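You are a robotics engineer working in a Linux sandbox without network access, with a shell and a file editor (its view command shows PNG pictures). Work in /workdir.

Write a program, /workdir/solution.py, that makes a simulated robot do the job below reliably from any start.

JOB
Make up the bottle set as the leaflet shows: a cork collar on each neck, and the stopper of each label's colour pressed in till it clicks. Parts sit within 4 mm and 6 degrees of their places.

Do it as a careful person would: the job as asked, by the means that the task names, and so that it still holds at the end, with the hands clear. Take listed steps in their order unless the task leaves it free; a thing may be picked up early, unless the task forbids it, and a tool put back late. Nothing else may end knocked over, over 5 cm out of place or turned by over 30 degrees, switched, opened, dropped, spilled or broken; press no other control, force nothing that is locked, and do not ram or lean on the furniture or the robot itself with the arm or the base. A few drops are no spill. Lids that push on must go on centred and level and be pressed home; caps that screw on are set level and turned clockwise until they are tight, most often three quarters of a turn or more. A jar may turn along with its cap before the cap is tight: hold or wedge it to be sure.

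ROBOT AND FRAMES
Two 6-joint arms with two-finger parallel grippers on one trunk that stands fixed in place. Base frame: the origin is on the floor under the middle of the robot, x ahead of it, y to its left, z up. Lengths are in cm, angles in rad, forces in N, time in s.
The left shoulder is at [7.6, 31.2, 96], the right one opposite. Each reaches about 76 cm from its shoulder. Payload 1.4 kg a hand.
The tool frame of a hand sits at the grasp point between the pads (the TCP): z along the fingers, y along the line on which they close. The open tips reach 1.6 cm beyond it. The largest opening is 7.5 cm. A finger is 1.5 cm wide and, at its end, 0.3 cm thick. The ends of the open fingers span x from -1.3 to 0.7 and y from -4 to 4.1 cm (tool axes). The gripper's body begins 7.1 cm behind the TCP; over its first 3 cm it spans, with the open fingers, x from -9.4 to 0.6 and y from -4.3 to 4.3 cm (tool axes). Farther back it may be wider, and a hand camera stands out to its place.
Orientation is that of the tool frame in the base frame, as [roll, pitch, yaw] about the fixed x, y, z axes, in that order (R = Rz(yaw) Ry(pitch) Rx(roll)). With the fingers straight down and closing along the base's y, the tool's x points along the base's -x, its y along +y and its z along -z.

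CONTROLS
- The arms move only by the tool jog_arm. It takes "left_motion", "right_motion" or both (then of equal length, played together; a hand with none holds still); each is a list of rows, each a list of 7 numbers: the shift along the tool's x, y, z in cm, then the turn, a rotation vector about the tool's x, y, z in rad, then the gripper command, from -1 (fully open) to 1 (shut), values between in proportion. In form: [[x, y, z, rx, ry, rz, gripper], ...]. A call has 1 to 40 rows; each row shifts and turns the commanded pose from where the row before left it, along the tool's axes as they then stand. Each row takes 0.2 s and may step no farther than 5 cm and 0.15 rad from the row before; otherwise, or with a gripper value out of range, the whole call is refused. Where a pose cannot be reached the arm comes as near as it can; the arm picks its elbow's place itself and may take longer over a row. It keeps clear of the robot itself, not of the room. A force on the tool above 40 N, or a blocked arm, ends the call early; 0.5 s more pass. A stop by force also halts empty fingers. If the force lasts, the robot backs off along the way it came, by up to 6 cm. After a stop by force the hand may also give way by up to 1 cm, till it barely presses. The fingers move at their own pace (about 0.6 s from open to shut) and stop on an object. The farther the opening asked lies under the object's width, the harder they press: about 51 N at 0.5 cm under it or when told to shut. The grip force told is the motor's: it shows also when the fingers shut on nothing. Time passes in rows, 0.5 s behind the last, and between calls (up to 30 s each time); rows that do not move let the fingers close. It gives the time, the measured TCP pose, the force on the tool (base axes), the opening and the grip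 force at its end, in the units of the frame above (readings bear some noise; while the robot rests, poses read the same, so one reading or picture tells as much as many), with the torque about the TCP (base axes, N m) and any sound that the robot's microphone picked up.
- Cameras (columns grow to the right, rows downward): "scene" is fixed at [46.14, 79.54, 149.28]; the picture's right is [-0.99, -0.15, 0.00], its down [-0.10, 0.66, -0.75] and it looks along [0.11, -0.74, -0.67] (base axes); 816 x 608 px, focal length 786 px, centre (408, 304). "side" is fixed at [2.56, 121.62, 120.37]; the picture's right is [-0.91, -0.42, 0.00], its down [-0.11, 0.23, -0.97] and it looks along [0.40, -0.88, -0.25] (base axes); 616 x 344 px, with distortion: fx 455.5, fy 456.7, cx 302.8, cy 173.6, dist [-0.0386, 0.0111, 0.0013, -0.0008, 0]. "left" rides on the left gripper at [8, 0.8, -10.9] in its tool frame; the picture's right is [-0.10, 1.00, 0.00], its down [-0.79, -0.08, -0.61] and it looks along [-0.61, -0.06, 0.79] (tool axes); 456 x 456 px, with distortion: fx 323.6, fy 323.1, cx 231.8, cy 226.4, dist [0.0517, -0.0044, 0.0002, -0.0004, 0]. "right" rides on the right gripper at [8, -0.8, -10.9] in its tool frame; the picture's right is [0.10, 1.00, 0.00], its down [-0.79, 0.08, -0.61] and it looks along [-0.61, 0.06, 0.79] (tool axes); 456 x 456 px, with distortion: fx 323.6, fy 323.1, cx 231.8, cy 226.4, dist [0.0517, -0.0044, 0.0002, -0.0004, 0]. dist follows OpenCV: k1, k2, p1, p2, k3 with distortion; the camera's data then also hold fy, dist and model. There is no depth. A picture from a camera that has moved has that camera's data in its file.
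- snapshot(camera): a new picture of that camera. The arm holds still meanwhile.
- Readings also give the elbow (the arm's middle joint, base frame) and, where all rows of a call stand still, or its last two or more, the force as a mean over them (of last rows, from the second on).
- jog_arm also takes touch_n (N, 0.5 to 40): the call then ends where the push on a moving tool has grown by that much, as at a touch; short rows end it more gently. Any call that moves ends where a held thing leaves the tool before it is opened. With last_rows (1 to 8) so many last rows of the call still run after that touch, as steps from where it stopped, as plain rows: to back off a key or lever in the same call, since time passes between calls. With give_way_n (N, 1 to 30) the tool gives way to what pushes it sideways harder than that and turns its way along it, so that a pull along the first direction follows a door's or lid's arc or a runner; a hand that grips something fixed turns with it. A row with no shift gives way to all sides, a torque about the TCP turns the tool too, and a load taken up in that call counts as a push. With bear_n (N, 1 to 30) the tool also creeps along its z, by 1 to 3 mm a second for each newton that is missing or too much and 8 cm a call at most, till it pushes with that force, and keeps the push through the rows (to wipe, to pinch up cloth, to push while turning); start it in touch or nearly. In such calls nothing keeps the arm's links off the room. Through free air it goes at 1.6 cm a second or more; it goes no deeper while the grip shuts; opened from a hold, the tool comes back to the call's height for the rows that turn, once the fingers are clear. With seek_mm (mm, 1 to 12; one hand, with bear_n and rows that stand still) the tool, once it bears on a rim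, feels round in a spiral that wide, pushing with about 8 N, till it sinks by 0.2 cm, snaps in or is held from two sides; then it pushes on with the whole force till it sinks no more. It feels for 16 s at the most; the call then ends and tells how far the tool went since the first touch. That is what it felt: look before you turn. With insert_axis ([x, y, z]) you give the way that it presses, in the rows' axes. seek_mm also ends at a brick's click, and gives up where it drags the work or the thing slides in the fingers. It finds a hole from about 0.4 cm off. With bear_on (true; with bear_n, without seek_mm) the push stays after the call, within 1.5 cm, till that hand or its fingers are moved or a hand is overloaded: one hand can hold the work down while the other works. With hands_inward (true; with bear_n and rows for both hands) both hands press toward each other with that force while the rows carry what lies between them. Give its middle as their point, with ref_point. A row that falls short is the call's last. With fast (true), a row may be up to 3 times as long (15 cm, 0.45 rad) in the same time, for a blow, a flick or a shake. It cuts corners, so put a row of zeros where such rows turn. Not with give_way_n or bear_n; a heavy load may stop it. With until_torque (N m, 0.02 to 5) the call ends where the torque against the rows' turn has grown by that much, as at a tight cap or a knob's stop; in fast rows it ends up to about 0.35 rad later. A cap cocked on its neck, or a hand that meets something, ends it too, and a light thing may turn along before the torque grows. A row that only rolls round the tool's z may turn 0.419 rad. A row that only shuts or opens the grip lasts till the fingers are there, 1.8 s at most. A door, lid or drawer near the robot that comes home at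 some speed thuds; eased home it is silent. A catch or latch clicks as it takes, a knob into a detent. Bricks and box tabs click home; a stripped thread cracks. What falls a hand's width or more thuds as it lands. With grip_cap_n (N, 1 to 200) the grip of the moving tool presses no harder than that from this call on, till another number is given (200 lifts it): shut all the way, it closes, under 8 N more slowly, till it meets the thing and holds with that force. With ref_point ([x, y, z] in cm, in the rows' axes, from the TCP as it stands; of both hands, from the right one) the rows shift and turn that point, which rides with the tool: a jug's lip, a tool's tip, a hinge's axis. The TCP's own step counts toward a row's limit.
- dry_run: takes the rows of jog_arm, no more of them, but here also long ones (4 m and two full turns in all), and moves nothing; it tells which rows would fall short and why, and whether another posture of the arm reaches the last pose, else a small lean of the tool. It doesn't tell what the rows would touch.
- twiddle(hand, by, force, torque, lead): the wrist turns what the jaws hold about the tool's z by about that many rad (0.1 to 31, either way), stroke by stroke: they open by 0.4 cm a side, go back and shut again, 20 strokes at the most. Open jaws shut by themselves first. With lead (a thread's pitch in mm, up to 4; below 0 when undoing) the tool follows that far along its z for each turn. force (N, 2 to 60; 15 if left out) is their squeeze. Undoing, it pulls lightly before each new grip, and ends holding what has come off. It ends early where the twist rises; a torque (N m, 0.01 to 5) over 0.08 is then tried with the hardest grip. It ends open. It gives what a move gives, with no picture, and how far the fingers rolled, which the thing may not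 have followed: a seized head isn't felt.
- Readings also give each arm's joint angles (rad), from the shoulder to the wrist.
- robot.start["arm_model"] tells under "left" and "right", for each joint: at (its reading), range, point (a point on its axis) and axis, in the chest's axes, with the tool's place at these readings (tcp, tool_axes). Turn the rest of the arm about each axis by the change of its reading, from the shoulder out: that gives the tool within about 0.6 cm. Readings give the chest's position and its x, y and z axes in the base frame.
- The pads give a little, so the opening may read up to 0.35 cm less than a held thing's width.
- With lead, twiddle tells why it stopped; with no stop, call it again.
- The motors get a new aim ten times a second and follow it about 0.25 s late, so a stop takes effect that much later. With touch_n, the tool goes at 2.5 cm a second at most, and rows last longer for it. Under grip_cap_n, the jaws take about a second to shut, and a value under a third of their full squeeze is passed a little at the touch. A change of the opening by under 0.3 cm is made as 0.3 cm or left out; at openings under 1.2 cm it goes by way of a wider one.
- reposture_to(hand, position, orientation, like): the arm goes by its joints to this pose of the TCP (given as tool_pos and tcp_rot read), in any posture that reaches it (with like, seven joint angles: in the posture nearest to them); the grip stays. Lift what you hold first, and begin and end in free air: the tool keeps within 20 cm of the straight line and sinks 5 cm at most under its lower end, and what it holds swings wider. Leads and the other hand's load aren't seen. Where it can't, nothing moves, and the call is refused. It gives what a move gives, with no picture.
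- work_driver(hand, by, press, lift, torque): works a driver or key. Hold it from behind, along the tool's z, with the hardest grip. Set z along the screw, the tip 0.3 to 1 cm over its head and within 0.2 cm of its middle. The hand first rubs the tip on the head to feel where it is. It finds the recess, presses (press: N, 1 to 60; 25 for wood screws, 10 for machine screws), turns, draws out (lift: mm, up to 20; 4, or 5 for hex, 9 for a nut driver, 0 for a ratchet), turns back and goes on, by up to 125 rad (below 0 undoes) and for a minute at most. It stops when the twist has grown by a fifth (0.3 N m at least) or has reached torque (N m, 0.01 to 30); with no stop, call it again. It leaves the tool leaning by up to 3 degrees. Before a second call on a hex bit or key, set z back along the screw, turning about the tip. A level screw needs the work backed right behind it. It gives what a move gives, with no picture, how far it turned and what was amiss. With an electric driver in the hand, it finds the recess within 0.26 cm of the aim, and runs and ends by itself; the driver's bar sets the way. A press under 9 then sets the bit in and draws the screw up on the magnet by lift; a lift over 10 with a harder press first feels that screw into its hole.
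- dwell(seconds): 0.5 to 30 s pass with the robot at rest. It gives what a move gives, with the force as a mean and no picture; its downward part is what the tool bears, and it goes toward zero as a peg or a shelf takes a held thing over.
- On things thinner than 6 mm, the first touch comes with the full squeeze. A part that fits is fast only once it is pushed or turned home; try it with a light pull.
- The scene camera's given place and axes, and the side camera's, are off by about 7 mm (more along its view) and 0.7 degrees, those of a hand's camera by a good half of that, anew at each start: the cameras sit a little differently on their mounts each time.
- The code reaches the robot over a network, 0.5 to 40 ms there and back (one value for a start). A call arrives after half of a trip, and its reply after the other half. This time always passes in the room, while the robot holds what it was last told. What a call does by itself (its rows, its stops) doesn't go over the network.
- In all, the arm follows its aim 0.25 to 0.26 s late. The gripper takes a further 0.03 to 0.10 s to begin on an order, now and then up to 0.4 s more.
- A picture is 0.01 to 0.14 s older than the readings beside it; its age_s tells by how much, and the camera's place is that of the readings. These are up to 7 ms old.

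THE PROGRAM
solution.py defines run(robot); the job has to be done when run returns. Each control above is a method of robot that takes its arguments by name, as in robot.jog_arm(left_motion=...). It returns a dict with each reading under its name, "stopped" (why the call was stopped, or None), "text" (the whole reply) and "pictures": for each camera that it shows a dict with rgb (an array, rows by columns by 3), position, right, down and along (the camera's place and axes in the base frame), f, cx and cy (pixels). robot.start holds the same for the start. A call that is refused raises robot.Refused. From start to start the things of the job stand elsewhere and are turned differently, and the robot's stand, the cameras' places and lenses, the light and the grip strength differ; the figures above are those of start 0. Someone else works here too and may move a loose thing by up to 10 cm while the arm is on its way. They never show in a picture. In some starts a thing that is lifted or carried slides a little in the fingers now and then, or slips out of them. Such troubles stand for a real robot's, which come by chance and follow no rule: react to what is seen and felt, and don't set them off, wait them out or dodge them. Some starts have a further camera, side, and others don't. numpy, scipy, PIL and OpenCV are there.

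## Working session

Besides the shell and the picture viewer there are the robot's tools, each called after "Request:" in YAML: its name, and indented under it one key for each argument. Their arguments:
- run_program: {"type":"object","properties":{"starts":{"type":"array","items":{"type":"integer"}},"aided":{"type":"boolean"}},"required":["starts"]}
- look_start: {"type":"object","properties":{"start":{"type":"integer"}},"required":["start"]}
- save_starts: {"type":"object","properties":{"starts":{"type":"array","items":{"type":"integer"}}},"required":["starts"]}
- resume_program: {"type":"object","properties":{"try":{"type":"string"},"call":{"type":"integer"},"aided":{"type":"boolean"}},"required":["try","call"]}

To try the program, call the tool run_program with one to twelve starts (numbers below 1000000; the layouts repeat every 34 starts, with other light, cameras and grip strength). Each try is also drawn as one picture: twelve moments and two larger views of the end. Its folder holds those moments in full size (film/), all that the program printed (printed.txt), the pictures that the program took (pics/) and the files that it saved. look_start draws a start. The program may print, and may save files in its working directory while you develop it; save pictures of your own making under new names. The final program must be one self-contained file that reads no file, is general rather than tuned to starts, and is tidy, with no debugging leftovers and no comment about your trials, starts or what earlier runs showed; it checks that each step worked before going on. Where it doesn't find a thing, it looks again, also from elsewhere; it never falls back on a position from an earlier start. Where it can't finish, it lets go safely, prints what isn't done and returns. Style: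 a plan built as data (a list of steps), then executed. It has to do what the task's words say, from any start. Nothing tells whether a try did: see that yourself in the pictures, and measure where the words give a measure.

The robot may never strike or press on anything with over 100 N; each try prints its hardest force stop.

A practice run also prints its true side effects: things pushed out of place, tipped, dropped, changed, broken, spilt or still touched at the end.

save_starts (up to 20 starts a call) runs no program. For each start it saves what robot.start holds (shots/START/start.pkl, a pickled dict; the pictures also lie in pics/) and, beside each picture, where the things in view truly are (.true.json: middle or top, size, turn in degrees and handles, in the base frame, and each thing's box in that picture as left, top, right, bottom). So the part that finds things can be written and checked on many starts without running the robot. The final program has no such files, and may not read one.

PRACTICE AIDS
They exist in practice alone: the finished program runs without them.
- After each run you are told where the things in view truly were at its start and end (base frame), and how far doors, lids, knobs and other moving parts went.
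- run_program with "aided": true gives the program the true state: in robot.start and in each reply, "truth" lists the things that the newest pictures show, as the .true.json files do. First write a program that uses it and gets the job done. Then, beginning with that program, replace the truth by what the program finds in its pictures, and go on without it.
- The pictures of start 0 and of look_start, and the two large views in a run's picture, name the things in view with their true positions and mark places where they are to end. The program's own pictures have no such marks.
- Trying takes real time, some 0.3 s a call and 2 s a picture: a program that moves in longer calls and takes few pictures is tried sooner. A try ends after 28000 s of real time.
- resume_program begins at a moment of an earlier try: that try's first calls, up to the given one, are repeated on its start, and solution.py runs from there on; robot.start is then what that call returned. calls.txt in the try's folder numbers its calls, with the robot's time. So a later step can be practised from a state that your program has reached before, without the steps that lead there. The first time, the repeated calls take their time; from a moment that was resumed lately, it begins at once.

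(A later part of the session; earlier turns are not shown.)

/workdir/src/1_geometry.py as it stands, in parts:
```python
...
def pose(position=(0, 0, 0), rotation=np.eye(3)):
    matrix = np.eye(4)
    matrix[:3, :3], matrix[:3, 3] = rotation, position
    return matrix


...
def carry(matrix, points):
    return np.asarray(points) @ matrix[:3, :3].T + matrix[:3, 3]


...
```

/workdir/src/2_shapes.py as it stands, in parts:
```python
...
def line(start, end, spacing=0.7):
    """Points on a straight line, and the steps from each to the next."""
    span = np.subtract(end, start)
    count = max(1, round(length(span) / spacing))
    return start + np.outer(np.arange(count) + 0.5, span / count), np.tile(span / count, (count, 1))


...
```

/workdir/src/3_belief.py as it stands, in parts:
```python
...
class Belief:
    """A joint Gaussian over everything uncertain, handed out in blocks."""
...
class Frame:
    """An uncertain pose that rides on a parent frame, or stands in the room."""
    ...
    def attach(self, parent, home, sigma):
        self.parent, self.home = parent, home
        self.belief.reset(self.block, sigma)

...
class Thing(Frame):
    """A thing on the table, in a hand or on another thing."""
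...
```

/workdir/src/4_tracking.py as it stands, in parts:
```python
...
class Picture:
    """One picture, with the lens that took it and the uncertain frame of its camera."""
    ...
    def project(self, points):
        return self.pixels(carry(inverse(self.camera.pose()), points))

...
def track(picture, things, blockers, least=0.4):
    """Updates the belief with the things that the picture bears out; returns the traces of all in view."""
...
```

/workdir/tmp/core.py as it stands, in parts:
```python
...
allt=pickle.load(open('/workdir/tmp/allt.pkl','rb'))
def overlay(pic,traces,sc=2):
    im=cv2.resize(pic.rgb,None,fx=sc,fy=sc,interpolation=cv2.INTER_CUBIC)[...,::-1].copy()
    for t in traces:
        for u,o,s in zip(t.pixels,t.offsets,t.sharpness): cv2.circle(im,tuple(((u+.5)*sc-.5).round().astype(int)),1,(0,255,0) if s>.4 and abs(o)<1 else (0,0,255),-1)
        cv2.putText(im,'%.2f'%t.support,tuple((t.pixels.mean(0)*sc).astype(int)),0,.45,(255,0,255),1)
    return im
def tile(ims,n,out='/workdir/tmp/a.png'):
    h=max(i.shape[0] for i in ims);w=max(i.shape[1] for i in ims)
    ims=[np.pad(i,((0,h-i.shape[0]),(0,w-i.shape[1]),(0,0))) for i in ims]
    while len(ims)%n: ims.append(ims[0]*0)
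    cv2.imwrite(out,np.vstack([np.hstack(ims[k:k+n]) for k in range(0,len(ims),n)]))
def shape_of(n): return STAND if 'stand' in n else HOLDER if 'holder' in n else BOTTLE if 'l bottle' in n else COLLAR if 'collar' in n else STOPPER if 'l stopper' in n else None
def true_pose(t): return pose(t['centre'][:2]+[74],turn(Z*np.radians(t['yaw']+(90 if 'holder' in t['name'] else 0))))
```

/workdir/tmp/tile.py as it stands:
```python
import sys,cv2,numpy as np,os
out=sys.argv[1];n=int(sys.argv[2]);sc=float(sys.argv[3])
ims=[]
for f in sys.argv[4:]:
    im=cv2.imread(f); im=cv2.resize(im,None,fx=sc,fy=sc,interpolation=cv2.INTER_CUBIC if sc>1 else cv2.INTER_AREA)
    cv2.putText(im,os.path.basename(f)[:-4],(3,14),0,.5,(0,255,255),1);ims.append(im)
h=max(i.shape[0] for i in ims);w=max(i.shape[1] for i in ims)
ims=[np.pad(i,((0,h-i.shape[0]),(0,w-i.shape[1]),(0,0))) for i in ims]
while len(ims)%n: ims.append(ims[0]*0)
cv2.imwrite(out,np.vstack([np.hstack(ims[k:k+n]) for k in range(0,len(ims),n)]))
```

View /workdir/tmp/a.png

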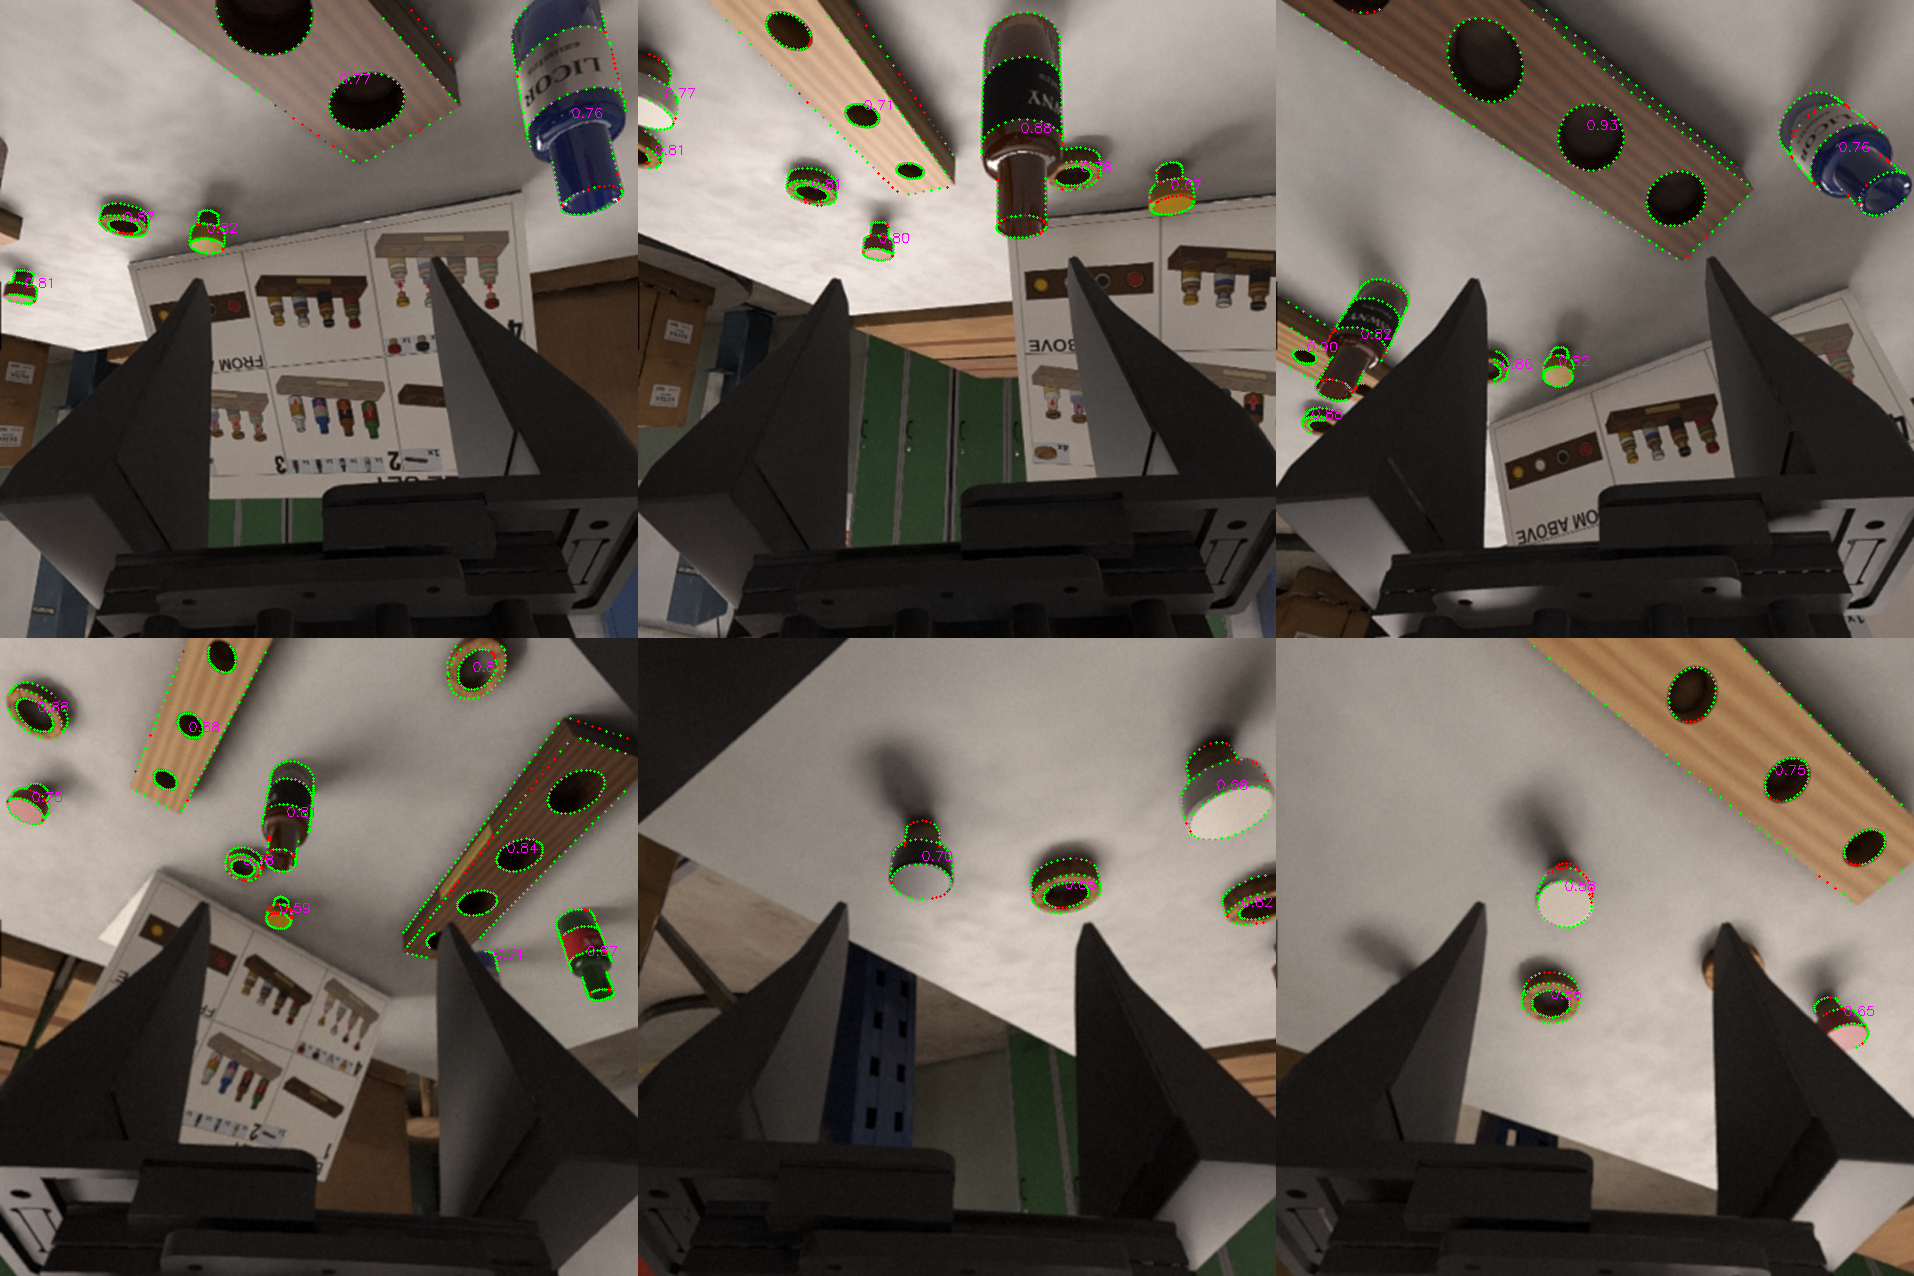

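```bash
cd /workdir/tmp; cat > t2.py <<'E'
from core import *
ims=[]
for i in (4,16,23,30):
    s=pickle.load(open(f'../shots/{i}/start.pkl','rb'))
    for cam in ('scene',):
        d=s['pictures'][cam];b=Belief();u,_,v=np.linalg.svd(np.c_[d['right'],d['down'],d['along']])
        c=Frame(b,None,pose(d['position'],u@v),[.7]*3+[.01]*3);p=Picture(d,c);T=[]
        for t in allt[i]:
            if shape_of(t['name']) and not t['tilt']: th=Thing(b,shape_of(t['name']));th.attach(None,true_pose(t),[.03,.03,0,0,0,.005]);T.append(th)
        tr=track(p,T,T);im=cv2.convertScaleAbs(overlay(p,[],1.2),alpha=1.3)
        lf=[t for t in allt[i] if t['name']=='leaflet'][0];print(lf);P=true_pose(lf)
        def seg(a,b,col): q=((p.project(np.array([a,b],float))+.5)*1.2).astype(int);cv2.line(im,tuple(q[0]),tuple(q[1]),col,1)
        for sg in(1,-1):
            seg(*carry(P,[(-21,sg*9.65,0),(21,sg*9.65,0)]),(0,0,255));seg(*carry(P,[(sg*21,-9.65,0),(sg*21,9.65,26.5)]),(0,255,0))
        for x in(10,14): seg((x,-36,92),(x,36,92),(255,255,0))
        for y in(-36,36): seg((0,y,92),(14,y,92),(255,255,0))
        ims.append(im)
tile(ims,2)
E
python3 t2.py
```

```text
{'name': 'leaflet', 'centre': [68.8, 6.4, 87.3], 'size': [42.0, 19.3, 26.5], 'yaw': -92.0, 'tilt': 0, 'foot_top_z': [74.0, 100.5], 'box': [161, 253, 447, 462]}
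{'name': 'leaflet', 'centre': [72.2, 11.5, 87.3], 'size': [42.0, 19.3, 26.5], 'yaw': -84.0, 'tilt': 0, 'foot_top_z': [74.0, 100.5], 'box': [157, 282, 430, 461]}
{'name': 'leaflet', 'centre': [69.6, -4.6, 87.3], 'size': [42.0, 19.3, 26.5], 'yaw': -88.0, 'tilt': 0, 'foot_top_z': [74.0, 100.5], 'box': [-5, 335, 68, 463]}
{'name': 'leaflet', 'centre': [68.5, -20.8, 87.3], 'size': [42.0, 19.3, 26.5], 'yaw': -86.0, 'tilt': 0, 'foot_top_z': [74.0, 100.5], 'box': [-5, 289, 245, 463]}
```

View /workdir/tmp/a.png

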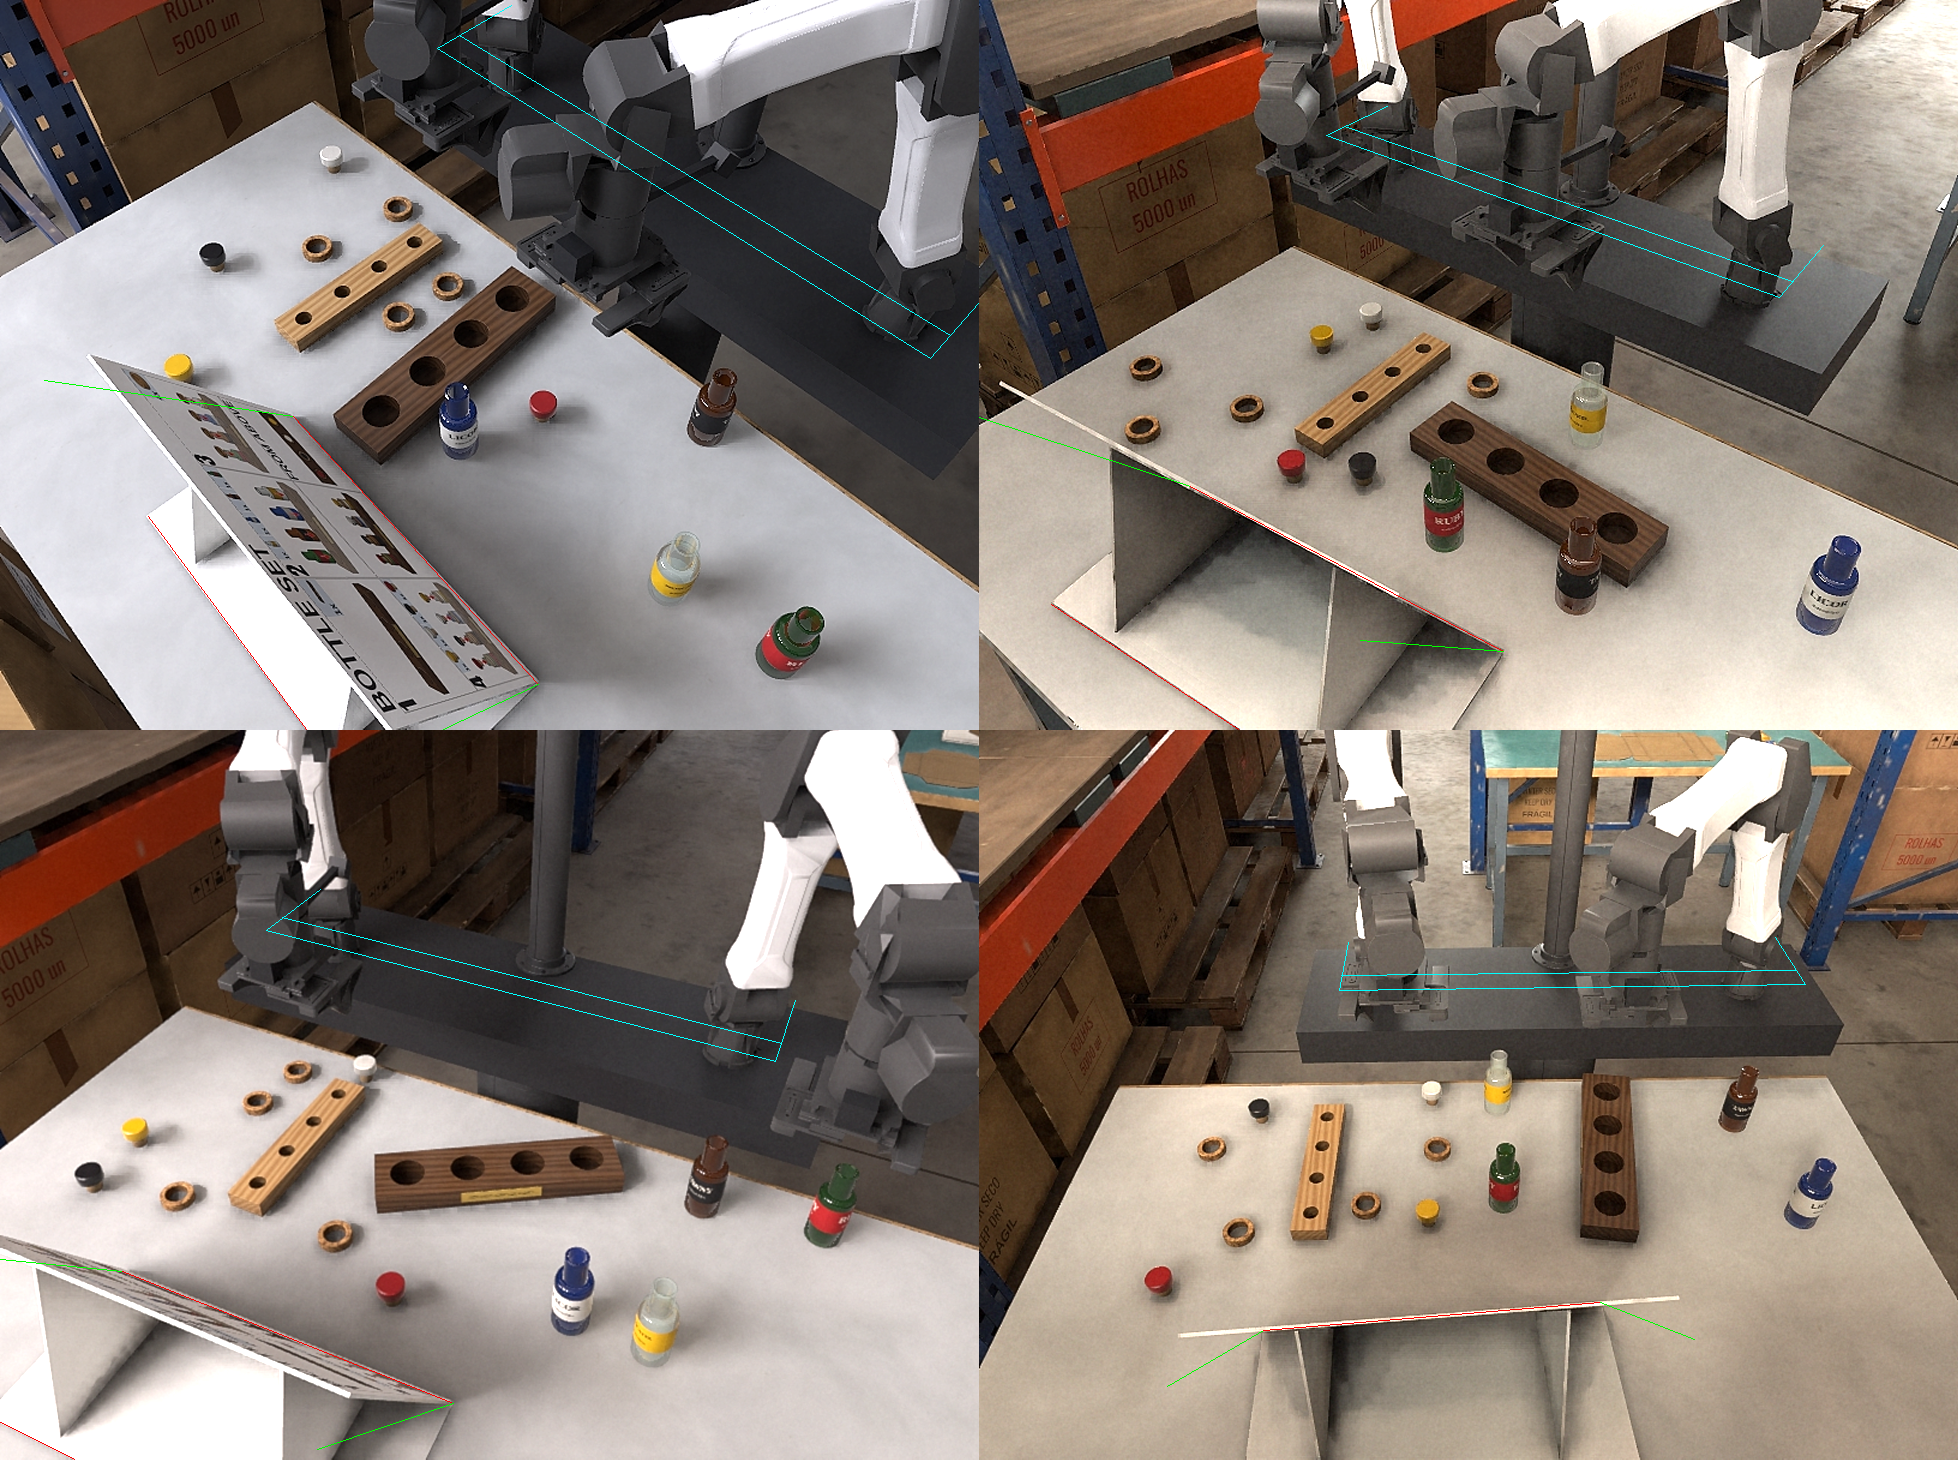

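```bash
cd /workdir/tmp; cat > t3.py <<'E'
from core import *
from scipy.optimize import least_squares
def scenepic(i):
    s=pickle.load(open(f'/workdir/shots/{i}/start.pkl','rb'));d=s['pictures']['scene'];b=Belief();u,_,v=np.linalg.svd(np.c_[d['right'],d['down'],d['along']])
    c=Frame(b,None,pose(d['position'],u@v),[.7]*3+[.01]*3);p=Picture(d,c);T=[]
    for t in allt[i]:
        if shape_of(t['name']) and not t['tilt']: th=Thing(b,shape_of(t['name']));th.attach(None,true_pose(t),[.03,.03,0,0,0,.005]);T.append(th)
    track(p,T,T);return p
if __name__=='__main__':
  P={i:scenepic(i) for i in(4,16,23,30)};LF={i:true_pose([t for t in allt[i] if t['name']=='leaflet'][0]) for i in P}
  def tri(obs,f=lambda i,x,s:x*[1,s,1]):
    r=least_squares(lambda x:np.concatenate([P[i].project(f(i,x,s))-(np.array(u)/1.2-.5) for i,u,s in obs]),[10,10,20]);print(r.x,np.abs(r.fun).max())
  tri([(16,(836,377),1),(30,(864,293),1),(30,(318,301),-1)])
  tri([(16,(829,414),1),(30,(854,324),1),(23,(810,435),1)])
  tri([(16,(909,283),1),(30,(821,215),1)])
  tri([(4,(91,355),1),(16,(21,383),1),(30,(201,605),1),(30,(699,568),-1),(23,(349,663),-1)],lambda i,x,s:carry(LF[i],x*[s,1,1]))
  for i,u in((4,(313,101)),(16,(316,247)),(23,(187,277)),(30,(141,349)),(30,(848,346))):
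    r=least_squares(lambda x:P[i].project(np.r_[x,74])-(np.array(u)/1.2-.5),[10,10]);print('table corner',i,r.x)
  print([(i,t['centre'][:2],t['yaw']) for i in range(34) for t in allt[i] if t['name']=='leaflet'])
  print(sorted((t['centre'][1],t['centre'][0],i) for i in range(34) for t in allt[i])[:5])
E
python3 t3.py; cd ..; python3 tmp/tile.py tmp/a.png 3 1 $(ls shots/{0,1,5,6,9,12,13,21,27,30,31,3}/pics/*side.png 2>/dev/null | head -9)
```

```text
[16.813 42.871 86.006] 2.7247403578845137
[16.717 43.23  80.233] 1.315918781144262
[-5.059 43.642 87.059] 1.1390627077057047
[20.892  5.459 26.455] 2.631757168084505
table corner 4 [ 20.408 -60.007]
table corner 16 [ 20.309 -39.62 ]
table corner 23 [ 15.279 -54.608]
table corner 30 [ 13.312 -75.421]
table corner 30 [15.252 45.059]
[(4, [68.8, 6.4], -92.0), (8, [70.7, 14.2], -93.0), (10, [73.5, 22.4], -89.0), (12, [72.7, -6.0], -92.0), (14, [75.3, 15.9], -96.0), (16, [72.2, 11.5], -84.0), (18, [64.9, 4.1], -96.0), (22, [64.5, 10.5], -91.0), (23, [69.6, -4.6], -88.0), (24, [74.3, 18.0], -89.0), (29, [71.7, 17.3], -87.0), (30, [68.5, -20.8], -86.0)]
[(-56.0, 54.6, 30), (-55.6, 30.5, 30), (-49.4, 70.7, 27), (-49.3, 23.8, 30), (-48.3, 46.1, 30)]
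```

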